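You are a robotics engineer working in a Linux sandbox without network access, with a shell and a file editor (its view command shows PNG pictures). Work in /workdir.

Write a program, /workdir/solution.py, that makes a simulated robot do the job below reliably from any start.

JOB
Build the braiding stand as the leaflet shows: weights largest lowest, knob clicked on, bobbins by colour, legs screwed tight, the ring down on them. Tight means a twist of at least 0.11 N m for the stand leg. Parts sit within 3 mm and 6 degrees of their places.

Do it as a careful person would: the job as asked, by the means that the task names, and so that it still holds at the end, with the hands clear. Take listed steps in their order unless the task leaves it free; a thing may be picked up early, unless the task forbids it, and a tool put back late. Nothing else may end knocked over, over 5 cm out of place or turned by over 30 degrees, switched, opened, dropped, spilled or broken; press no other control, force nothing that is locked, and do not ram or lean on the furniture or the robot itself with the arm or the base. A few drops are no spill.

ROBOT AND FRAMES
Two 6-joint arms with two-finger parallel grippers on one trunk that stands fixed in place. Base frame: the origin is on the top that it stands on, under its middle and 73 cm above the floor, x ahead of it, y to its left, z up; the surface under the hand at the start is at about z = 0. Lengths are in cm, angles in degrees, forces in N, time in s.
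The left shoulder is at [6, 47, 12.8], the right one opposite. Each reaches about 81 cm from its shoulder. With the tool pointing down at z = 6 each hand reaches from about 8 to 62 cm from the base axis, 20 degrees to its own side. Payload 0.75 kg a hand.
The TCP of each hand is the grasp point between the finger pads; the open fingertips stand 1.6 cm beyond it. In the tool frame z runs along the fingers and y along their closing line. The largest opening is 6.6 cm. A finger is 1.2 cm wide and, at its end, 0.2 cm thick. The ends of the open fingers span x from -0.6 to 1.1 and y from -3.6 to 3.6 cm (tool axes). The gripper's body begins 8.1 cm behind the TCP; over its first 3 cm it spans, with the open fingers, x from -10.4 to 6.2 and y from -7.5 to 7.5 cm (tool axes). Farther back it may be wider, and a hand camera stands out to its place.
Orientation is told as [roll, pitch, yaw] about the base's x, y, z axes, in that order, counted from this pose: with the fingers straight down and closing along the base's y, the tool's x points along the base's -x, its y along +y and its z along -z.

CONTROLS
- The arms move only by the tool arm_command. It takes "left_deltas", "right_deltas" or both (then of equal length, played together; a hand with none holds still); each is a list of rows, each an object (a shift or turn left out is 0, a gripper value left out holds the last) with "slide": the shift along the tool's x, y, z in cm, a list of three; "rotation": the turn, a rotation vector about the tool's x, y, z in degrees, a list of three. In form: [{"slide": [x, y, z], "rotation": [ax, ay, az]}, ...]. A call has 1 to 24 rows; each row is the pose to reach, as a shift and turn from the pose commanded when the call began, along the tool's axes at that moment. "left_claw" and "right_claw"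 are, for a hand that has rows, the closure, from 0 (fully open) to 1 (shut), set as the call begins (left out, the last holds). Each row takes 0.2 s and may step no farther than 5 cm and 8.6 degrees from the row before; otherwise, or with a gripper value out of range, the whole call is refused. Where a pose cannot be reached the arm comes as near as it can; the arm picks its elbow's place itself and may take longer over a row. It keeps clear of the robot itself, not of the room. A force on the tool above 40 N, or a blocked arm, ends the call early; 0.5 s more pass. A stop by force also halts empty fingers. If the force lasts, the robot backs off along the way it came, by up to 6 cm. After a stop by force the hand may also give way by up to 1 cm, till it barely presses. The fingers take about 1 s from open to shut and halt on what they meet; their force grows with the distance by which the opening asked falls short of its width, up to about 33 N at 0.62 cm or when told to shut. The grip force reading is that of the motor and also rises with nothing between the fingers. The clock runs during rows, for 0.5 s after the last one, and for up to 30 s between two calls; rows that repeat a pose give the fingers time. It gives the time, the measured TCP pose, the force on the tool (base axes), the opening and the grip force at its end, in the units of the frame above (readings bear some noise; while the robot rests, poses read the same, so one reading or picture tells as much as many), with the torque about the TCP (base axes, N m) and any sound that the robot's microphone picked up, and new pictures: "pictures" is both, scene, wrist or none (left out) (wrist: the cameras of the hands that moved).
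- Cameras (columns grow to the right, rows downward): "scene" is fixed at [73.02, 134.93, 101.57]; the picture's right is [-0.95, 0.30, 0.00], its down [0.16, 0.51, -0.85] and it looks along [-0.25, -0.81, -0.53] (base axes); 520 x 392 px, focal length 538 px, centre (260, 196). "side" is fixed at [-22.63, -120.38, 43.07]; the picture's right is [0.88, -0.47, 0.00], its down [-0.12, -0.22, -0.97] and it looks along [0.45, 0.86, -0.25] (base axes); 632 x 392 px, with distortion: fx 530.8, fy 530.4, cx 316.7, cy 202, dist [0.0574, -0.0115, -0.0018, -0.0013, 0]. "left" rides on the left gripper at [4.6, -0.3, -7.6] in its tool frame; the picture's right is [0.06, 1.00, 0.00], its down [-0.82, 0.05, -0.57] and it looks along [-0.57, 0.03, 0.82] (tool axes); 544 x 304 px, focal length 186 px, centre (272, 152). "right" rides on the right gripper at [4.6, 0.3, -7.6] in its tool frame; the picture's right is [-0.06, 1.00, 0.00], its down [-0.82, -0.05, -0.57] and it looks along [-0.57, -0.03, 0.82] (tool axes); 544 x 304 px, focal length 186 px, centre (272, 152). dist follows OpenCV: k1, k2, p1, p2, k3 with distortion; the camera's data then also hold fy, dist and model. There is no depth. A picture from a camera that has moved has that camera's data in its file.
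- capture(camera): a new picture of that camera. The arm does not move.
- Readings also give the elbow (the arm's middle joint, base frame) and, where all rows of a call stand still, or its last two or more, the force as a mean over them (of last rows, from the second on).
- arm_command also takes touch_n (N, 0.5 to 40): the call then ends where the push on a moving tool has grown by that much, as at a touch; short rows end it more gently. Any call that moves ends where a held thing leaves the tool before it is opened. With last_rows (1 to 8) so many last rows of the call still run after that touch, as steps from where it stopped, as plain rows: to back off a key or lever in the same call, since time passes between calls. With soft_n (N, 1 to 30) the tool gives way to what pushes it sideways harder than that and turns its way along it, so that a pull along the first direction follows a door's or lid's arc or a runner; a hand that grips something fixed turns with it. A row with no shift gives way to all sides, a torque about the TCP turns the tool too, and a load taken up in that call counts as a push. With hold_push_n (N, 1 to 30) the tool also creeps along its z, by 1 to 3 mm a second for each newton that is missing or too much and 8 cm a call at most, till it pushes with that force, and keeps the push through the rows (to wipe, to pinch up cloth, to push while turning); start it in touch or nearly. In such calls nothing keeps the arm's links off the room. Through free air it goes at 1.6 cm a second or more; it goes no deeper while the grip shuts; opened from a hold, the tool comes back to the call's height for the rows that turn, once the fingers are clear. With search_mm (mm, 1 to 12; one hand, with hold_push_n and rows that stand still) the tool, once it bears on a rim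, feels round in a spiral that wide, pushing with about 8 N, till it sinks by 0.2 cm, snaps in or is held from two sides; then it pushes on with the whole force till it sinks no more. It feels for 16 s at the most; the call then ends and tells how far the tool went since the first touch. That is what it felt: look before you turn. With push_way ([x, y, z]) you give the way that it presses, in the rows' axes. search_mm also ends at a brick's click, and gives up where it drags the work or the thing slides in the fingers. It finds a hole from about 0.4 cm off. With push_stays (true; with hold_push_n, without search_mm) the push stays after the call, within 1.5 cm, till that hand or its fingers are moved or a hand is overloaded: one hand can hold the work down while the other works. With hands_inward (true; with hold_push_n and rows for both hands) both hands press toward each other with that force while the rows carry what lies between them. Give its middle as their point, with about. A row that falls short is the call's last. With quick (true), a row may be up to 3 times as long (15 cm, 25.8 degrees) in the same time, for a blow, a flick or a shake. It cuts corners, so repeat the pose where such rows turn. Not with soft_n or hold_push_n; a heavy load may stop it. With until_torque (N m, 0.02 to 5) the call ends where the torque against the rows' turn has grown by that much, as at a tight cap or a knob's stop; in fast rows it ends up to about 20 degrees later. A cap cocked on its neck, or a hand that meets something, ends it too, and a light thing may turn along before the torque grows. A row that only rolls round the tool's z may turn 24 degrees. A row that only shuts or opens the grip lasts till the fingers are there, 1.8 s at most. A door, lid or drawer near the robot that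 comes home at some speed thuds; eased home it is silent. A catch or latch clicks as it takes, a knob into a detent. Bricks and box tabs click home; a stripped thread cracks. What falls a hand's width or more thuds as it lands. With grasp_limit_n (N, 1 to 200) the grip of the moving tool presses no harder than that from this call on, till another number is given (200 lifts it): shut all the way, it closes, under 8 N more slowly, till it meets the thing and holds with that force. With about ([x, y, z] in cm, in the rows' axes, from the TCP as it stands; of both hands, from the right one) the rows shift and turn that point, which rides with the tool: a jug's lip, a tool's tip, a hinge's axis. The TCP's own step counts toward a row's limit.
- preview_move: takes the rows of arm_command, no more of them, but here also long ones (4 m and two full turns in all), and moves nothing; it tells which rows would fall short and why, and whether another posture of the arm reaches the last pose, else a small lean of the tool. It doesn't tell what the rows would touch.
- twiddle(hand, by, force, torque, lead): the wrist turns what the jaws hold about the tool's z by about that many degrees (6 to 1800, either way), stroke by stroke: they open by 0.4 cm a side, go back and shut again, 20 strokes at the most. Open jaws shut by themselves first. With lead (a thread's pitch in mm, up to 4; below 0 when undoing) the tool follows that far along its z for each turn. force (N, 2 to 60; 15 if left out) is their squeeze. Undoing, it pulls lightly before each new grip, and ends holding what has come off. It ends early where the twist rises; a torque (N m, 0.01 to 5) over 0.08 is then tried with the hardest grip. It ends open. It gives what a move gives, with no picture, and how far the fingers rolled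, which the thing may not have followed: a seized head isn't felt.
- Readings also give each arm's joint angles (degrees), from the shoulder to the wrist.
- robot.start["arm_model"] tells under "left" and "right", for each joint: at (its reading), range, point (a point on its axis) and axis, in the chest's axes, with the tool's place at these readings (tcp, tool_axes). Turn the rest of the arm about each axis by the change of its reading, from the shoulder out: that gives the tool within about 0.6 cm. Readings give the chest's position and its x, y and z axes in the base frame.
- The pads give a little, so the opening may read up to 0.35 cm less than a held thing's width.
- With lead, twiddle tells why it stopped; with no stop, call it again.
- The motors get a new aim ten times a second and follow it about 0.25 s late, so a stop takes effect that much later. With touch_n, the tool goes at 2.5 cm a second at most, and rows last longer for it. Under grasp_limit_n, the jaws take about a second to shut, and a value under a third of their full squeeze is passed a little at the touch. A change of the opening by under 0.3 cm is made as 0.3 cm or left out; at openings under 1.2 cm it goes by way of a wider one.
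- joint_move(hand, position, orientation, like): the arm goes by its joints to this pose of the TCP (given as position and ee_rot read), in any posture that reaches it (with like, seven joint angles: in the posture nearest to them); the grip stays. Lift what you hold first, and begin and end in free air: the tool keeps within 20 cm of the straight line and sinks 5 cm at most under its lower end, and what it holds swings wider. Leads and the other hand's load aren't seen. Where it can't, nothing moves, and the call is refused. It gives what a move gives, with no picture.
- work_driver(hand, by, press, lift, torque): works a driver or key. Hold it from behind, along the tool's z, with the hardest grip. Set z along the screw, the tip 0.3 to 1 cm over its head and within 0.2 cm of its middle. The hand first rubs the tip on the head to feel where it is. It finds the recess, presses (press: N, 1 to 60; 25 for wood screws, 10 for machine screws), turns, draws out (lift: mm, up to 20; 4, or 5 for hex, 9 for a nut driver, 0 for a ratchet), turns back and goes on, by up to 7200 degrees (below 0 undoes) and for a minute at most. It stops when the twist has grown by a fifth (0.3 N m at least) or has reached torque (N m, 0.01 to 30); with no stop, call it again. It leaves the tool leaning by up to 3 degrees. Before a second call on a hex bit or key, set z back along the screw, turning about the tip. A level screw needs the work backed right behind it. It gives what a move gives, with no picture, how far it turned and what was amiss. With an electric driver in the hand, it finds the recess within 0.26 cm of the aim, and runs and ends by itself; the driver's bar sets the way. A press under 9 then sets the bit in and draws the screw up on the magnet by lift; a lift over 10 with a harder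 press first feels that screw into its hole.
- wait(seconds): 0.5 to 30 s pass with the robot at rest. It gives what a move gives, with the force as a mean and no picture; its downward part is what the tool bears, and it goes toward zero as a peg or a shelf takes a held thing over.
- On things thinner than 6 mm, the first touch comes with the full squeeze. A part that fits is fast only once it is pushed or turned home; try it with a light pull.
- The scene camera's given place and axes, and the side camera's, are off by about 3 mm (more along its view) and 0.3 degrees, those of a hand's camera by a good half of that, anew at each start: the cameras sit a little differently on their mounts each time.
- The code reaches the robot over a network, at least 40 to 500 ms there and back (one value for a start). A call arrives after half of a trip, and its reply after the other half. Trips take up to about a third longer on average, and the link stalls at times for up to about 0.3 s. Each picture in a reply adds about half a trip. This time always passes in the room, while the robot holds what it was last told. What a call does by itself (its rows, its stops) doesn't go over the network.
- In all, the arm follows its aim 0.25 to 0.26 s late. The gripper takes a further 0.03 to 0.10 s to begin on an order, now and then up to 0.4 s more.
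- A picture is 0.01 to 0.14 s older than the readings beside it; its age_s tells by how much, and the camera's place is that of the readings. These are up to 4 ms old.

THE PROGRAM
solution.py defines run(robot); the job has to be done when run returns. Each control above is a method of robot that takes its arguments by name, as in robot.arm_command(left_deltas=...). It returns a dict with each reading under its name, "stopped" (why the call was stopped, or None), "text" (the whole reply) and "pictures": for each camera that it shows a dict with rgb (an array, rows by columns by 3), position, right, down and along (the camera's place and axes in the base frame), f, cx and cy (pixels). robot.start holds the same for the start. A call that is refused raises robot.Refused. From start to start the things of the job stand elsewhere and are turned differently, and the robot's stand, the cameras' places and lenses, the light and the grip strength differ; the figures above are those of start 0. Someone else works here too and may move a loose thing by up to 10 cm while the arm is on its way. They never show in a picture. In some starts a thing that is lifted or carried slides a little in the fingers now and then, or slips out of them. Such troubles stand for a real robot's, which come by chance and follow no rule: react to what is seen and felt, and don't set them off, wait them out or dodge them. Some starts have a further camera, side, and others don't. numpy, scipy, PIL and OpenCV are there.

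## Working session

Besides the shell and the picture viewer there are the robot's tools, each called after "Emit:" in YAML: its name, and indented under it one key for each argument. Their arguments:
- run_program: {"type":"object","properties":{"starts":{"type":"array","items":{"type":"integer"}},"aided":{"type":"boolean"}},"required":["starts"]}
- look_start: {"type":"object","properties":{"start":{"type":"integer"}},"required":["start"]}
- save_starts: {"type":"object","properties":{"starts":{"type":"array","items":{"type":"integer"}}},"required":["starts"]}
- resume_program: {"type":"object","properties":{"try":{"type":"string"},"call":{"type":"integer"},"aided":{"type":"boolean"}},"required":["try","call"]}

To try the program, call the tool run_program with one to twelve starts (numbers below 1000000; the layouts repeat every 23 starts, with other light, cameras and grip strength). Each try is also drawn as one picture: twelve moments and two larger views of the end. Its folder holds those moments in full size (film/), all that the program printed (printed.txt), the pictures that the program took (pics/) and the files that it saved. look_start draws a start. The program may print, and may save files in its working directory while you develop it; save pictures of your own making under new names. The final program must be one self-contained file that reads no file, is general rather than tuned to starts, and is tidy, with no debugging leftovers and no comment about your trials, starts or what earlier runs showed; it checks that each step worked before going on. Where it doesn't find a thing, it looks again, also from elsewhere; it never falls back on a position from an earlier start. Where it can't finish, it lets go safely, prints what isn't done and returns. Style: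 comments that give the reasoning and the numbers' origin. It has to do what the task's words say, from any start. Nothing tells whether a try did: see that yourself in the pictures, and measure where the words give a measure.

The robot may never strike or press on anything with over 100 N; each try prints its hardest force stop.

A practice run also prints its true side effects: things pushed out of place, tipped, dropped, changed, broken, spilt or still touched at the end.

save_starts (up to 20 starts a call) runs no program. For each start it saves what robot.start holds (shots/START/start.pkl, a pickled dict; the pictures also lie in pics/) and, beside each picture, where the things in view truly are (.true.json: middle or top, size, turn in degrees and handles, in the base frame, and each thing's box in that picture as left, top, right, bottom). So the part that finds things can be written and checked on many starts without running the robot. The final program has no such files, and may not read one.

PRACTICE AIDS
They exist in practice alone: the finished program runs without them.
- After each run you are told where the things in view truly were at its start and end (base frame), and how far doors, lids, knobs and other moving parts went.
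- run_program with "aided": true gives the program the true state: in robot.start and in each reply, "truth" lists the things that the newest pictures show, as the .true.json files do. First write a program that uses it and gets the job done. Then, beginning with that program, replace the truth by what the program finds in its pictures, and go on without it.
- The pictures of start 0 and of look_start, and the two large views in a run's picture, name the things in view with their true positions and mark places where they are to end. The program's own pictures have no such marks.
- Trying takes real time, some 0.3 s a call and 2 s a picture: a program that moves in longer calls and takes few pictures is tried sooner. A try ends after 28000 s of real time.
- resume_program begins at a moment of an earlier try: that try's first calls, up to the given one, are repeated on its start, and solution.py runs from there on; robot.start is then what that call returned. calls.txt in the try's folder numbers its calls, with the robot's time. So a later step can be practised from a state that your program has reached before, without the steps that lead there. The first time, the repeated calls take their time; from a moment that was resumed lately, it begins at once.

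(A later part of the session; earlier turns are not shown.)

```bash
            return tool
    return None


E
cat > src/h_bench.py <<'E'
# ---------------------------------------------------------------- what lies where

class Part:
    """A loose part that is thought to stand at a frame; `worth` is how sure that is."""

    def __init__(self, kind, frame, worth):
        self.kind, self.frame, self.worth = kind, frame, worth

    @property
    def place(self):
        return self.frame[:3, 3]

    def overlaps(self, other):
        return norm((self.place - other.place)[:2]) < self.kind.radius + other.kind.radius - .3


class Bench:
    """The robot's picture of the table, and the moves that keep it up to date."""

    def __init__(self, robot):
        self.left, self.right = self.arms = Arm(robot, 'left'), Arm(robot, 'right')
        self.calibration = Calibration(self.arms)
        self.loose = []             # Parts; the less sure ones may overlap others
        self.seated = []            # (kind, place in the base's frame)
        self.rack = []              # obstacles that stay when the legs have left it
        self.clutter = np.array([(0, 0, 999, 17.)])      # till the survey, keep above all of the kit
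        self.parked = set()

    @property
    def base(self):
        return self.calibration.base

    def obstacles(self, without=None):
        """All that a hand must keep clear of, but for the part that it is after."""
        solid = [without] if without else []
        for part in sorted(self.loose, key=lambda part: -part.worth):
            if part.worth > .55 and not any(part.overlaps(other) for other in solid):
                solid.append(part)
        rim = [rot_z(90 * k)[:2, :2] @ (BOARD - 1, along) for k in range(4) for along in np.arange(-10.5, 10, 1.5)]
        on_base = np.array([(*at, 1, BOARD_TOP) for at in rim] + [(0, 0, .4, ROD_TOP)]
                           + [(*at, .25, PIN_TOP) for at in PINS] + [(*at, .4, STUD_TOP) for at in STUDS]
                           + [(*place[:2], kind.radius, place[2] + kind.height) for kind, place in self.seated])
        on_base[:, :2] = carry(self.base, on_base[:, :3])[:, :2]
        loose = [(*part.place[:2], part.kind.radius, part.place[2] + part.kind.height)
                 for part in solid if part is not without]
        return np.vstack([ROBOT + self.rack + loose, on_base, self.clutter])

    def travel(self, arm, goal, lift=0):
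        """Moves a hand to a pose; the other arm makes room first."""
        self.park(self.left if arm is self.right else self.right)
        self.parked.discard(arm)
        arm.renew_aim()
        arm.tour(find_route(arm, goal, self.obstacles(), lift))

    def park(self, arm):
        """Puts a hand high in front of its own shoulder."""
        if arm not in self.parked:
            arm.renew_aim()
            arm.tour(find_route(arm, pose(arm.shoulder + (28, 0, 16), tool_axes(0)), self.obstacles(), 2))
            self.parked.add(arm)

    def views_of(self, arm, aims, distance):
        """Pictures of the table around each (x, y, yaw) that the arm can look at."""
        views = []
        for x, y, yaw in aims:
            tool = gaze(arm, np.array([x, y, 0.]), distance, yaw)
            if tool is not None:
                self.travel(arm, tool)
                arm.grip(OPEN)
                views.append(arm.look())
        return views

    def find_base(self, arm, doubt, known=True):
        """Finds the board from high up, looking first where it was last seen or in the table's middle."""
        x, y = self.base[:2, 3] if known else (30, 4)
        yaw = bearing(np.array([x, y, 0]) - arm.shoulder)
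        for shift in ((0, 0), (-8, 0), (0, 12), (0, -12), (10, 0), (0, 26), (0, -26)):
            for view in self.views_of(arm, [(x + shift[0], y + shift[1], yaw)], 44):
                place, score = match_wood([view], BOARD_TOP, board_shape, range(0, 90, 3))
                log('board', place, '%.2f' % score)  #D
                if score < .6:
                    continue
                if known:       # the board looks alike at each quarter turn
                    place[2] = self.calibration.state[32] + wrap(place[2] - self.calibration.state[32], 90)
                    self.calibration.loosen(doubt)
                else:
                    self.calibration.set_base(place, doubt)
                start = inverse(view.camera) @ pose((*place[:2], 0), rot_z(place[2]))
                if self.calibration.observe(view, base_pieces(self.seated), start=start):
                    return view
        raise Failure('the base was not found')

    def calibrate(self, arm):
        """Looks at the base from the postures in which the arm will work on it."""
        centre = self.base[:3, 3]
        yaw = bearing(centre - arm.shoulder)
        views = []
        for back, height, lean, twist in ((8, 22, 0, 0), (4, 15, 0, 0), (5, 14, 0, 65), (5, 14, 0, -65), (8, 12, 30, 0)):
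            tool = pose(centre - back * heading(yaw) + height * UP, tool_axes(yaw + twist, lean))
            for _ in range(30):
                if arm.margin(tool) < 5:
                    tool[:3, 3] -= heading(yaw)
                elif crowding(tool, hand_points(OPEN), self.obstacles()) > 0:
                    tool[2, 3] += 1
            self.travel(arm, tool)
            views.append(arm.look())
            self.calibration.observe(views[-1], base_pieces())
        return views

    def find_triangle(self, views):
        """Turns the base's frame so that the red triangle, 10.5 cm from the rod, lies on its -y side."""
        redness = []
        for quarter in range(4):
            patch = carry(self.base @ pose(axes=rot_z(90 * quarter)), grid(BOARD_TOP, (-2, 2.1), (-10.9, -9.8), .2))
            steps = []
            for view in views:
                colours, seen = view.colours(patch)
                if seen.all():
                    red = (colours @ REDDER).mean(1)
                    steps.append(red[8:13].mean() - max(red[:4].mean(), red[-4:].mean()))
            redness.append(np.median(steps) if steps else 0)
        log('triangle', np.array(redness))  #D
        if max(redness) < .1:
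            raise Failure('the triangle on the base was not found')
        self.calibration.state[32] += 90 * np.argmax(redness)

    def forget(self, views, kinds):
        """Drops the parts of these kinds whose places the views show, as they are about to be told anew."""
        def shown(part):
            rim = lathe([(min(part.kind.radius, 2.4), part.kind.height)], part.place, 8)[None]
            return any(view.colours(rim)[1].all() and norm(view.camera[:3, 3] - part.place) < 46 for view in views)
        self.loose = [part for part in self.loose if part.kind not in kinds or not shown(part)]

    def note_small_parts(self, views):
        self.forget(views, WEIGHTS + [KNOB] + list(BOBBINS.values()))
        for worth, kind, place in find_parts(views):
            part = Part(kind, pose(place), worth)
            again = any(other.kind is kind and other.overlaps(part) for other in self.loose)
            if worth > .4 and not again and abs(carry(inverse(self.base), place)).max() > BOARD:
                self.loose.append(part)

    def note_large_parts(self, views):
        self.loose = [part for part in self.loose if part.kind not in (LEG, RING)]
        for place, worth in find_legs(views):
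            if abs(carry(inverse(self.base), place)).max() > BOARD:
                self.loose.append(Part(LEG, pose(place + RACK_TOP * UP), worth))
                self.rack += [(*place[:2], 2.8, RACK_TOP), (*place[:2], .4, RACK_TOP + 2.5)]
        ring = find_ring(views, self.base)
        if ring is not None:
            self.loose.append(Part(RING, pose(ring[:3, 3], rot_z(bearing(ring[:, 0]))), 1))

    def survey_left(self, distance=42):
        return self.views_of(self.left, [(42, 28, 0), (28, 28, 0), (14, 28, 0), (20, 28, -45), (22, 36, -90),
                                         (22, 22, -90)], distance)

    def survey_right(self, distance=35):
        """Two sweeps at right angles; the strips are 0.4 of the distance wide and overlap."""
        step = distance / 3.5
        return self.views_of(self.right, [(33, y, 90) for y in np.arange(4, -50, -step)]
                             + [(x, -26, 0) for x in np.arange(58, 2, -step)], distance)

    def explore(self):
        """Calibrates both arms on the base and finds everything on the table."""
        base_views = [self.find_base(self.left, 5, known=False)]
        left_views = self.survey_left()
        self.note_large_parts(left_views)
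        self.clutter[0, 3] = 5      # with the legs known, only low parts are left to find
        base_views += self.calibrate(self.left)
        base_views += [self.find_base(self.right, .05)] + self.calibrate(self.right)
        self.find_triangle(base_views + left_views)
        self.clutter[0, 3] = 17
        views = self.survey_right()
        self.rack = []
        self.note_large_parts(left_views)       # once more, with the finished calibration
        self.note_small_parts(views + left_views)
        self.clutter = np.zeros((0, 4))
        known = np.vstack([self.obstacles(), (*self.base[:2, 3], BOARD + 2, 0)])
        self.clutter = find_clutter(views + left_views, known)
        show_world(self)  #D

    def search_for(self, kind, near, effort):
        """Looks for a part again: around where it was, then all over the table, then from nearer."""
        if kind in (LEG, RING):
            self.note_large_parts(self.survey_left(42 - 3 * min(effort, 2)))
        elif effort == 0 and near is not None:
            arm = min(self.arms, key=lambda arm: norm(near - arm.shoulder))
            yaw = bearing(near - arm.shoulder)
            self.note_small_parts(self.views_of(
                arm, [(*(near + along * heading(yaw))[:2], yaw + twist) for along, twist in ((-8, 0), (0, 50), (6, 0))], 32))
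        else:
            self.note_small_parts(self.survey_right(35 if effort < 2 else 26) + (self.survey_left() if effort > 1 else []))
        show_world(self)  #D


E
cat > src/i_build.py <<'E'
# ---------------------------------------------------------------- building

class Builder(Bench):
    """Carries out the leaflet's steps, and checks each."""

    # ---- taking a part

    def look_closely(self, view, part):
        """The part as a close view shows it, or None. Whatever else lies there is noted instead."""
        kind, back = part.kind, inverse(view.camera)
        if kind is RING:
            spread = spread_in(back[:3, :3], (1, 1, .2), (.2, .2, 4))
            fits = [(kind, view.fit(kind.pieces, back @ part.frame, spread, (12, 8, 5, 3, 2, 2)))]
        elif kind is LEG:
            fits = [(kind, fit_standing(view, kind, part.place, kind.pieces, .6))]
        else:
            fits, tried = [], []
            for other, place in suspects(view):
                near = norm((place - part.place)[:2])
                if (near < 2.5 or other is kind and near < 12) and not any(
                        other is k and norm(place - p) < .6 for k, p in tried):
                    tried.append((other, place))
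                    fits.append((other, fit_standing(view, other, place, other.pieces, .25)))
        self.loose.remove(part)
        found = []
        for other, fit in sorted(fits, key=lambda item: -item[1].share()):
            frame = view.camera @ fit.frame
            seen = Part(other, pose(frame[:3, 3], rot_z(bearing(frame[:, 0]))), 1 + fit.share())
            log('  close', other.name, '%.2f' % fit.share(), fit.count, seen.place)  #D
            if fit.share() > (.5 if kind in (LEG, RING) else .66) and not any(seen.overlaps(p) for p in found):
                self.loose = [p for p in self.loose if not p.overlaps(seen)] + [seen]
                found.append(seen)
        shot(view, 'pre', *[(back @ p.frame, p.kind.pieces) for p in found])  #D
        return min((p for p in found if p.kind is kind), key=lambda p: norm(p.place - part.place), default=None)

    def take(self, part, move):
        """Picks a part up as planned; returns False if it was not where the plan had it."""
        arm, kind, tool = move.arm, part.kind, move.source @ move.hold
        over = part.place[2] + kind.height + 3 + TIP - tool[2, 3]
        self.travel(arm, within_reach(arm, raised(tool, over), FINGERTIPS))
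        arm.grip(OPEN)
        seen = self.look_closely(arm.look(), part)
        if seen is None or norm((seen.place - part.place)[:2]) > 1.2:
            return False
        twist = wrap(bearing(seen.frame[:, 0]) - bearing(part.frame[:, 0]), 90) if kind is RING else 0
        frame = pose(seen.place, rot_z(twist) @ move.source[:3, :3])
        tool = frame @ move.hold
        arm.grip(kind.opening)
        arm.tour([arm.readings_for(within_reach(arm, raised(tool, height), FINGERTIPS))
                  for height in np.linspace(over - 1, .7, 4)], 2.)
        pinch = np.array([0, 0, 1.])
        arm.poise(tool, pinch, .5, .12)
        arm.sink(pinch, carry(tool, pinch)[2] + .15)
        arm.relax()
        # The fingers centre the part between them, and leave it where it is along them.
        held = inverse(arm.tool()) @ frame
        held[1, 3] = inverse(move.hold)[1, 3]
        arm.grip(0)
        self.loose.remove(seen)
        log(' grip %.2f' % arm.width, difference(held, inverse(move.hold)))  #D
        if not -.65 < arm.width - kind.width < .25:     # the pads give, and a bobbin's thread more
            arm.grip(kind.opening)
            return False
        arm.load, arm.held = kind, held
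        arm.tour([arm.readings_for(within_reach(arm, raised(arm.tool(), height), held[:3, 3]))
                  for height in (1, 2, 3, 4)], 1.5, free=False)
        return True

    def look_at_load(self, arm):
        """Measures how the part now sits in the fingers, and where the base is."""
        kind, view, back = arm.load, arm.look(), inverse(arm.lens())
        if arm.width < kind.width - .9:
            raise Failure(f'the {kind.name} has left the fingers')
        guess, axes = back @ arm.held, back[:3, :3]
        # It can slide and swing between the pads, but hardly move along their closing line.
        pinch = carry(back, (0, 0, 1 if kind.height < 3 else 0))
        lever = np.eye(6)
        lever[:3, 3:] = np.radians(np.cross(np.eye(3), guess[:3, 3] - pinch)).T
        for slide, swing in ((.25, 2), (.6, 7)):
            spread = lever @ spread_in(axes, (slide, .08, slide), (1, swing, 1.5 if kind is RING else .01)) @ lever.T
            starts = [lever @ np.r_[axes @ (x, 0, z), axes @ (0, angle, 0)]
                      for x in (0, -slide, slide) for z in (0, -slide, slide)
                      for angle in ((0,) if swing < 5 else (0, -swing, swing))]
            fit = max((view.fit(kind.pieces, guess, spread, (6, 4, 3, 2, 2), start=displaced(guess, start))
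                       for start in starts), key=Fit.share)
            log('  load %.2f %d' % (fit.share(), fit.count), difference(arm.lens() @ fit.frame, arm.held), arm.width)  #D
            if fit.share() > .72:
                break
        if fit.share() > .45:
            arm.held = arm.lens() @ fit.frame
        hidden = view.hidden.copy()
        view.paint(hidden, carry(back @ arm.held, kind.points), 5)
        seen = self.calibration.observe(view, base_pieces(self.seated), hidden)
        shot(view, 'load', (fit.frame, kind.pieces), (self.calibration.seen_from(view, self.calibration.state), base_pieces(self.seated)))  #D
        return seen

    @staticmethod
    def tool_for(arm, frame):
        """The tool's pose that brings the held part to a frame."""
        return frame @ inverse(arm.held)

    def let_go(self, arm):
        """Opens without pressing on anything, and rises clear of the part."""
        kind, top = arm.load, carry(arm.tool() @ arm.held, (0, 0, arm.load.height))[2]
        arm.relax()
        arm.load = None
        arm.grip(kind.opening)
        tool = arm.tool()
        over = top + 1.5 - carry(tool, FINGERTIPS)[2]
        arm.tour([arm.readings_for(within_reach(arm, raised(tool, height), FINGERTIPS))
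                  for height in np.linspace(0, over, 5)[1:]], 2.)

    # ---- putting it on the table

    def free_places(self, kind):
        """Places on the table with room for a part and the fingers around it."""
        places = grid(0, (8, 50), (-40, 40), 2.).reshape(-1, 3)
        around = self.obstacles()
        room = (cdist(places[:, :2], around[:, :2]) - around[:, 2]).min(1)
        off_base = abs(carry(inverse(self.base), places)).max(1) > BOARD
        return places[off_base & (room > kind.radius + 2.2)]

    def put_down(self, arm, frame):
        kind, foot = arm.load, arm.held[:3, 3]
        self.travel(arm, within_reach(arm, self.tool_for(arm, raised(frame, 3)), foot))
        arm.straight(self.tool_for(arm, raised(frame, .6)))
        arm.sink(foot, -.5)
        self.loose.append(Part(kind, arm.tool() @ arm.held, 1))
        self.let_go(arm)

    def relay(self, part, target, rise):
        """The best Move to a place on the table from which the other arm can go on, costed with both."""
        def detour(place):
            spans = [norm((place - arm.shoulder)[:2]) for arm in self.arms]
            return max(50, *spans) + .05 * norm(place - part.place)

        best, obstacles = Move(np.inf, None, None, None, None), self.obstacles(part)
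        for place in sorted(self.free_places(part.kind), key=detour)[:6]:
            first = best_move(self.arms, part.kind, part.frame, pose(place), 1, obstacles)
            first.cost += 3 + best_move(self.arms, part.kind, pose(place), target, rise, obstacles).cost
            best = min(best, first, key=lambda move: move.cost)
        return best

    # ---- putting it on its peg

    def thread(self, arm, seat, top, yaw):
        """Lowers the held part over its peg; `seat` is in the base's frame, `top` the peg's height.

        The base stands loose and would be dragged along by a part that feels around on the peg.
        So the part comes straight down, and if it lands on the peg it lifts and tries beside.
        """
        def frame(height, aside=(0, 0)):
            return self.base @ pose((*seat[:2], height), rot_z(yaw)) @ pose((*aside, 0))

        kind = arm.load
        self.travel(arm, within_reach(arm, self.tool_for(arm, frame(top + 2)), arm.held[:3, 3]))
        self.look_at_load(arm)
        arm.straight(self.tool_for(arm, frame(top + .8)))
        # The chamfers catch about 0.15 cm. The camera is least sure along the fingers' width, x.
        for aside in ((0, 0), (0, 0), (.16, 0), (-.16, 0), (0, .16), (0, -.16), (.3, 0), (-.3, 0),
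                      (.2, .2), (-.2, -.2), (.2, -.2), (-.2, .2)):
            if not self.look_at_load(arm):
                raise Failure('the base is not where it was')
            foot = arm.held[:3, 3]
            arm.poise(self.tool_for(arm, frame(top, aside)), foot, .6, .05)
            arm.nudge(top - .1 - arm.slopes_at(foot)[0][2])
            entered = arm.sink(foot, top - (.6 if kind is LEG else .45))
            log(' peck', aside, entered, carry(inverse(frame(top)) @ arm.tool(), foot))  #D
            if entered:
                return
            self.calibration.loosen(.03)
            arm.nudge(top + .7 - arm.slopes_at(foot)[0][2])
        raise Failure(f'the {kind.name} does not go onto its peg')

    def mount(self, arm, seat, top, yaw):
        """Threads the held part on, lowers it to its seat and lets go once a picture shows it there."""
        kind = arm.load
        # A leg rests on its thread, 0.4 cm up, till it is screwed down.
        rest = seat[2] + (.4 if kind is LEG else 0)
        for _ in range(3):
            self.thread(arm, seat, top, yaw)
            foot = arm.held[:3, 3]
            if arm.slopes_at(foot)[0][2] > rest + .6:
                frame = arm.tool() @ arm.held
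                frame[:3, 3] = carry(self.base, (*seat[:2], rest + .2))
                arm.straight(self.tool_for(arm, frame), .8, free=False)
            arm.heard = ''
            arm.sink(foot, rest + (.15 if kind in WEIGHTS or kind in BOBBINS.values() else -.3))
            if kind is KNOB:
                self.press(arm, 4)
            arm.relax()
            self.calibration.loosen(.2)
            self.look_at_load(arm)
            miss = carry(inverse(self.base) @ arm.tool(), arm.held[:3, 3]) - (*seat[:2], rest)
            log(' seat', miss, arm.heard)  #D
            if norm(miss[:2]) < .5 and miss[2] < .55:
                self.seated.append((kind, seat))
                self.let_go(arm)
                return
            arm.straight(raised(arm.tool(), top + 1 - rest - miss[2]), 1., free=False)
        raise Failure(f'the {kind.name} does not reach its seat')

    @staticmethod
    def press(arm, nudges):
        """Presses harder, some 4 N a nudge, till the knob's catch snaps."""
        for _ in range(nudges):
            if 'snap' not in arm.heard and abs(arm.force[2]) < 32:
                arm.nudge(-.3)
                log('   press', arm.tool()[2, 3], arm.force, arm.heard)  #D

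    def install(self, kind, seat, top):
        """Finds a part of this kind and mounts it, by way of the table where no one arm reaches both."""
        seat, effort, near, trouble = np.array(seat, float), 0, None, f'the {kind.name} was not found'
        log('INSTALL', kind.name, seat)  #D
        for _ in range(12):
            parts = [part for part in self.loose if part.kind is kind]
            surest = max([min(part.worth, .8) for part in parts], default=0)
            if surest < .6 - .05 * effort:
                if effort == 4:
                    break
                self.search_for(kind, near, effort)
                effort += 1
                continue
            target, rise = self.base @ pose(seat), top + .8 - seat[2]
            part, move = min(((part, best_move(self.arms, kind, part.frame, target, rise, self.obstacles(part)))
                              for part in parts if part.worth > surest - .1), key=lambda pair: pair[1].cost)
            relay = self.relay(part, target, rise) if move.cost > 6 and kind is not LEG else move
            direct = move.cost <= relay.cost
            log(' move %.1f relay %.1f' % (move.cost, relay.cost), part.place)  #D
            move, near = move if direct else relay, part.place.copy()
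            if move.arm is None:
                self.loose.remove(part)
                trouble = f'the {kind.name} is out of reach'
                continue
            log('  %s lean %.0f' % (move.arm.side, np.degrees(np.arccos(min(1, -move.hold[2, 2])))), move.arm.readings_for(move.source @ move.hold), move.arm.readings_for(move.target @ move.hold))  #D
            try:
                if not self.take(part, move):
                    continue
                if direct:
                    return self.mount(move.arm, seat, top, bearing((inverse(self.base) @ move.target)[:, 0]))
                self.put_down(move.arm, move.target)
            except Failure as failure:
                log('FAILURE', failure)  #D
                trouble = str(failure)
                near = self.recover(move.arm)
                effort = 0
        raise Failure(trouble)

    def recover(self, arm):
        """Gets a hand free and empty after a mishap; returns the place where that happened."""
        place, kind = arm.tool()[:3, 3] * [1, 1, 0], arm.load
        if kind and arm.width < kind.width - .9:
            arm.load = None
        if not arm.load:
            arm.grip(kind.opening if kind else arm.width)
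        arm.tour([arm.readings_for(within_reach(arm, raised(arm.tool(), height), FINGERTIPS))
                  for height in (2, 4, 6)], 1.5, free=False)
        if arm.load:
            raise Failure('cannot put back')
        self.find_base(arm, 2)
        return place

    # ---- screwing a leg tight

    def tighten(self, at):
        """Screws a leg down by strokes of the tool's roll, with the hand upright over it."""
        def upright(arm, roll):
            """The grip's pose: so low that the rail clears the legs' tops by 2 cm, which spares reach."""
            place = carry(self.base, (*at, 11.5))
            return pose(place, tool_axes(bearing(place - arm.shoulder) - roll))

        def twist(arm):
            return abs(np.dot(arm.reply[arm.side + '_torque'], arm.tool()[:3, 2]))

        arm = min(self.arms, key=lambda arm: strain(arm, upright(arm, 0)))
        log('TIGHTEN', arm.side, arm.readings_for(upright(arm, -150)))  #D
        self.travel(arm, within_reach(arm, raised(upright(arm, -150), 8.5), FINGERTIPS))
        arm.grip(4.6)
        arm.tour([arm.readings_for(within_reach(arm, raised(upright(arm, -150), height), FINGERTIPS))
                  for height in (6, 4, 2, .3)], 2.)
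        roll = np.eye(6)[5]
        for stroke in range(9):
            arm.renew_aim()
            view = arm.look()
            self.calibration.observe(view, base_pieces(self.seated))
            shot(view, 'screw', (self.calibration.seen_from(view, self.calibration.state), base_pieces(self.seated)))  #D
            arm.poise(upright(arm, -150), np.zeros(3), 0, .06)
            arm.grip(0)
            if abs(arm.width - LEG.width) > .5:
                raise Failure('the leg is not between the fingers')
            arm.nudge(-.1)      # the thread draws the leg down by 0.1 cm a stroke
            arm.send([arm.aim + 300 * roll], until_torque=.09)
            log('  stroke', arm.reply['stopped'], arm.q, '%.2f' % twist(arm), carry(inverse(self.base) @ arm.tool(), np.zeros(3)) - (*at, 0))  #D
            most = 0
            if arm.reply['stopped']:
                while most < .18 and arm.q[5] < 160:
                    arm.send([arm.aim + 3 * roll, arm.aim + 6 * roll])
                    most = max(most, twist(arm))
                    log('   twist %.1f %.1f %.2f' % (arm.q[5], arm.aim[5] - arm.q[5], twist(arm)), arm.heard)  #D
            arm.relax()
            arm.grip(3.8)
            self.calibration.loosen(.15)
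            if most >= .15:
                tool = arm.tool()
                arm.tour([arm.readings_for(within_reach(arm, raised(tool, height), FINGERTIPS))
                          for height in (2, 4, 6, 8.5)], 2.)
                return
            arm.send([arm.aim + (-150 - arm.q[5]) * roll])
        raise Failure('a leg does not get tight')

    # ---- the leaflet

    def farthest_first(self, places, arm):
        return sorted(places, key=lambda at: -norm(carry(self.base, (*at, 0)) - arm.shoulder))

    def build(self):
        self.explore()
        height = BOARD_TOP
        for kind in WEIGHTS + [KNOB]:
            self.install(kind, (0, 0, height), ROD_TOP)
            height += kind.height
        for colour in ('yellow', 'red', 'green', 'blue'):
            pins = [at for at, wanted in zip(PINS, PIN_COLOURS) if wanted == colour]
            for at in self.farthest_first(pins, self.right):
                self.install(BOBBINS[colour], (*at, BOARD_TOP), PIN_TOP)
        # The far legs come first, while no others stand in the way of the leaning hand.
        for at in self.farthest_first(STUDS, self.left):
            self.install(LEG, (*at, BOARD_TOP), STUD_TOP)
            self.tighten(at)
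        self.install(RING, (0, 0, BOARD_TOP + LEG_SHOULDER), BOARD_TOP + LEG.height)
        for arm in self.arms:
            self.park(arm)


E
cat > exp/dev.py <<'E'

# ================================================================ development only
import pickle, time, traceback
np.set_printoptions(precision=2, suppress=True, linewidth=200)
LOG = open('log.txt', 'w') if 'NOLOG' not in globals() else None
REC = None
def log(*a):
    if LOG: print('%4d' % (len(REC.calls) if REC else 0), *a, file=LOG, flush=True)
class Recorder:
    def __init__(s, robot):
        s.robot, s.start, s.Refused, s.calls = robot, robot.start, robot.Refused, []
    def __getattr__(s, name):
        f = getattr(s.robot, name)
        def call(**kw):
            r = f(**kw); slim = dict(r)
            if r.get('pictures'):
                slim['pictures'] = {k: {**p, 'rgb': cv2.imencode('.png', p['rgb'], [cv2.IMWRITE_PNG_COMPRESSION, 1])[1]} for k, p in r['pictures'].items()}
            s.calls.append((name, kw, slim))
            if r.get('stopped') or r.get('heard'): log('** stopped:', r.get('stopped'), 'heard:', r.get('heard'))
            return r
        return call
    def dump(s, **more):
        pickle.dump(dict(start=s.start, calls=s.calls, **more), open('rec.pkl', 'wb'))
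STATES = {}
def shot(view, tag, *models, s=2):
    if not LOG: return
    o = cv2.resize(view.rgb, None, fx=s, fy=s, interpolation=cv2.INTER_CUBIC)
    for frame, pieces in models:
        for p in pieces:
            c = carry(frame, p.corners); c = c[c[:, 2] > .5]
            if len(c) < 3: continue
            h = cv2.convexHull(view.pixels(c).astype(np.float32))
            cv2.polylines(o, [(((h + .5) * s - .5).clip(-3e4, 3e4) * 16).astype(np.int32)], True, (0, 0, 255), 1, cv2.LINE_AA, 4)
    cv2.imwrite('s%04d_%s.jpg' % (len(REC.calls), tag), o[..., ::-1], [cv2.IMWRITE_JPEG_QUALITY, 90])
    import copy
    STATES[len(REC.calls)] = dict(state=BUILDER.calibration.state.copy(), spread=BUILDER.calibration.spread.copy(), held=view.arm.held, load=view.arm.load and view.arm.load.name, seated=[(k.name, p) for k, p in BUILDER.seated])
def show_world(b):
    if not LOG: return
    o = np.full((800, 560, 3), 255, np.uint8); f = lambda p: (int(60 + p[0] * 6), int(370 - p[1] * 6))
    for x, y, r, t in sorted(b.obstacles().tolist(), key=lambda c: c[3]):
        if r < 100: cv2.circle(o, f((x, y)), max(1, int(r * 6)), (int(max(0, 230 - t * 8)),) * 3, -1)
    for p in b.loose:
        if p.worth > .5: cv2.putText(o, '%s%.0f' % (p.kind.name[:3], p.worth * 100), f(p.place), 0, .4, (0, 0, 255))
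    cv2.imwrite('s%04d_world.jpg' % len(REC.calls), o)
    log('world', [(p.kind.name, p.place.round(1).tolist(), round(float(p.worth), 2)) for p in b.loose if p.worth > .55])
def run(robot):
    global REC, BUILDER
    REC = Recorder(robot); t0 = time.time()
    try:
        BUILDER = Builder(REC); BUILDER.build(); log('DONE')
    except Failure as f:
        print('not done:', f); log('NOT DONE', f)
    except Exception:
        log(traceback.format_exc()); print(traceback.format_exc()[-400:])
    finally:
        log('real %.0f cpu %.0f' % (time.time() - t0, time.process_time())); REC.dump(states=STATES)
E
cat > tools/env_head.txt <<'E'
E
python3 - <<'E'
s=open('/workdir/tools/env.py').read()
s=s.replace("np.set_printoptions(","def log(*a): pass\ndef shot(*a,**k): pass\ndef show_world(*a): pass\nnp.set_printoptions(",1)
open('/workdir/tools/env.py','w').write(s)
E
tools/mk.sh; cat > tools/t23.py <<'E'
exec(open('/workdir/tools/t12.py').read().split("if __name__")[0])
ims=[]
for s in (5,10,18,19):
    r,C,vs=survey('runs/020_start%d'%s); B=Builder(Stub(r['start'])); B.calibration=C; B.left,B.right=B.arms=list(C.slots); t0=time.time()
    Lv=[v for v in vs if v.tag=='left']; Rv=[v for v in vs if v.tag in('right','right2')]
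    log=print; B.find_triangle([v for v in vs if v.tag in('cal','left')]); log=lambda *a:None
    B.note_large_parts(Lv); B.note_small_parts(Rv+Lv); B.clutter=np.zeros((0,4))
    B.clutter=find_clutter(Rv+Lv,np.vstack([B.obstacles(),(*B.base[:2,3],BOARD+2,0)])); print('t',time.time()-t0,len(B.clutter))
    o = np.full((800, 500, 3), 255, np.uint8); f = lambda p: (int(60 + p[0] * 6), int(370 - p[1] * 6))
    for x, y, r_, t in sorted(B.obstacles().tolist(), key=lambda c: c[3]): cv2.circle(o, f((x, y)), max(1, int(r_ * 6)), (int(max(0, 230 - t * 8)),) * 3, -1)
    for p in B.loose:
        if p.worth > .5: cv2.putText(o, '%s%.0f' % (p.kind.name[:3], p.worth * 100), f(p.place), 0, .4, (255, 0, 0))
    ims.append(o); t0=time.time(); out=[]
    for k,seat,top in [(k,(0,0,2.2+1.2*i),8.2) for i,k in enumerate(WEIGHTS+[KNOB])]+[(BOBBINS[c],(*at,2.2),4.4) for at,c in zip(PINS,PIN_COLOURS)]+[(LEG,(*at,2.2),3.6) for at in STUDS]+[(RING,(0,0,15.2),16.7)]:
        p=max([p for p in B.loose if p.kind is k],key=lambda p:p.worth); T=B.base@pose(seat); m=best_move(B.arms,k,p.frame,T,top+.8-seat[2],B.obstacles(p))
        out.append('%s:%.1f%s%s'%(k.name[:3],m.cost,m.arm.side[0]+'%.0f'%np.degrees(np.arccos(min(1,-m.hold[2,2]))) if m.arm else '','/%.1f'%B.relay(p,T,top+.8-seat[2]).cost if m.cost>6 and k is not LEG else ''))
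    print(' '.join(out),'%.0fs'%(time.time()-t0))
save('view/a.png',tile(ims,4))
E
python3 tools/t23.py
```

```text
triangle [ 0.27 -0.01 -0.01 -0.01]
t 7.386058807373047 184
lar:0.6r8 lar:0.0l0 sma:0.5r8 sma:3.8r22 kno:0.8r8 yel:0.6r0 blu:1.0r8 gre:3.6r22 red:7.6r28/3.6 yel:5.6r28 blu:1.8r15 gre:0.6r0 red:0.5r0 leg:0.2l0 leg:0.2l0 leg:0.2l0 leg:0.2l0 rin:0.0l0 3s
triangle [ 0.28  0.   -0.01 -0.01]
t 7.452856540679932 387
lar:5.0r28 lar:0.0l0 sma:3.3l22 sma:4.2r28 kno:4.3r28 yel:1.3r8 blu:0.6r0 gre:1.0l8 red:6.1r28/4.0 yel:inf/3.5 blu:inf/3.5 gre:1.0l8 red:4.3r22 leg:0.0l0 leg:0.4l0 leg:0.0l0 leg:0.0l0 rin:0.0l0 5s
triangle [ 0.21 -0.02 -0.04 -0.02]
t 9.499631643295288 61
lar:0.0r0 lar:0.0r0 sma:0.0r0 sma:0.1r0 kno:0.5r8 yel:1.0r8 blu:1.9r15 gre:1.1r8 red:0.5r0 yel:0.5r0 blu:0.5r0 gre:0.5r0 red:0.5r0 leg:0.2l0 leg:0.2l0 leg:0.6l8 leg:2.1l15 rin:0.1l0 2s
triangle [ 0.31  0.   -0.01 -0.03]
t 7.970074892044067 58
lar:0.5r8 lar:0.8r8 sma:0.3r8 sma:0.4r8 kno:0.5r8 yel:0.5r0 blu:0.5r0 gre:0.5r0 red:2.0r15 yel:1.4l8 blu:5.7r28 gre:3.3r15 red:0.5r0 leg:2.2l15 leg:4.4l20 leg:0.8l8 leg:0.1l0 rin:0.5l8 2s
```

View /workdir/view/a.png

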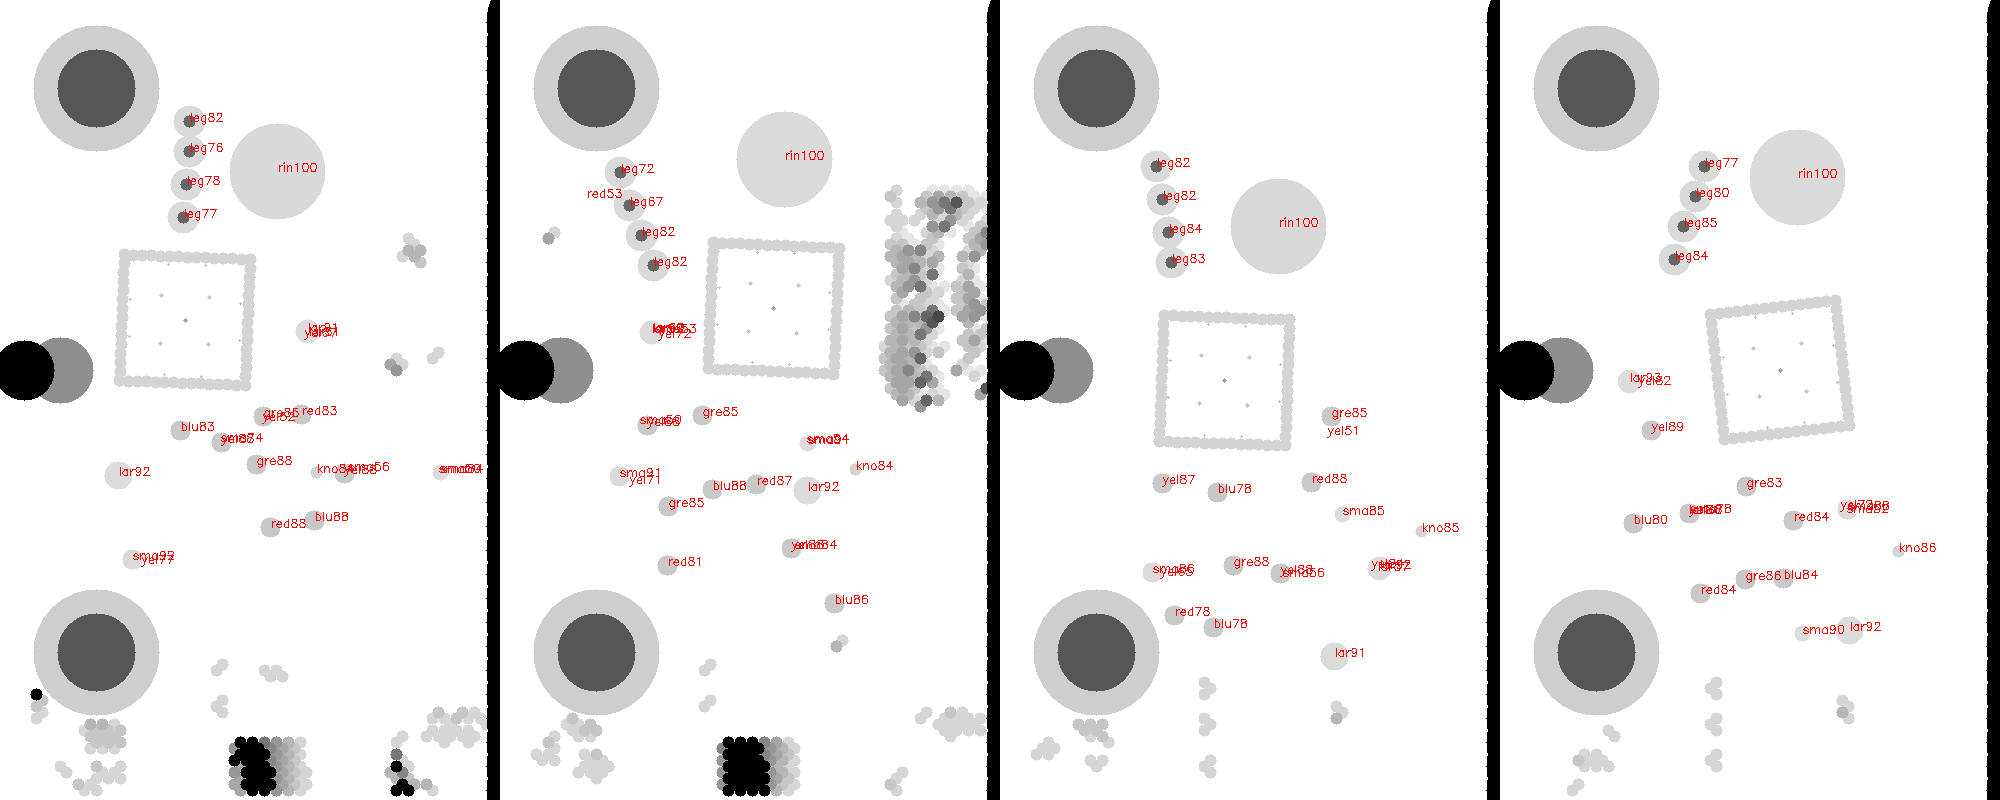

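```bash
cd /workdir && ls && wc -l src/*.py exp/dev.py tools/*.py && cat tools/mk.sh
```

```text
exp
pics
runs
shots
solution.py
src
start0
tools
view
    99 src/a_head.py
   258 src/b_arm.py
   219 src/c_vision.py
   104 src/d_base.py
    75 src/e_parts.py
   196 src/f_find.py
   133 src/g_plan.py
   194 src/h_bench.py
   334 src/i_build.py
    56 exp/dev.py
    33 tools/env.py
    35 tools/sheet.py
    10 tools/t1.py
    31 tools/t10.py
    32 tools/t11.py
    14 tools/t12.py
    22 tools/t13.py
     3 tools/t14.py
    10 tools/t15.py
    14 tools/t16.py
    19 tools/t17.py
    22 tools/t18.py
     9 tools/t19.py
    38 tools/t2.py
    23 tools/t20.py
     9 tools/t21.py
     9 tools/t22.py
    18 tools/t23.py
    10 tools/t3.py
    26 tools/t4.py
    25 tools/t5.py
    11 tools/t6.py
    13 tools/t7.py
    16 tools/t8.py
     9 tools/t9.py
  2129 total
#!/bin/bash
cd /workdir; cat src/[a-y]_*.py exp/dev.py "$@" > solution.py; python3 -c "import ast;ast.parse(open('solution.py').read())"
```

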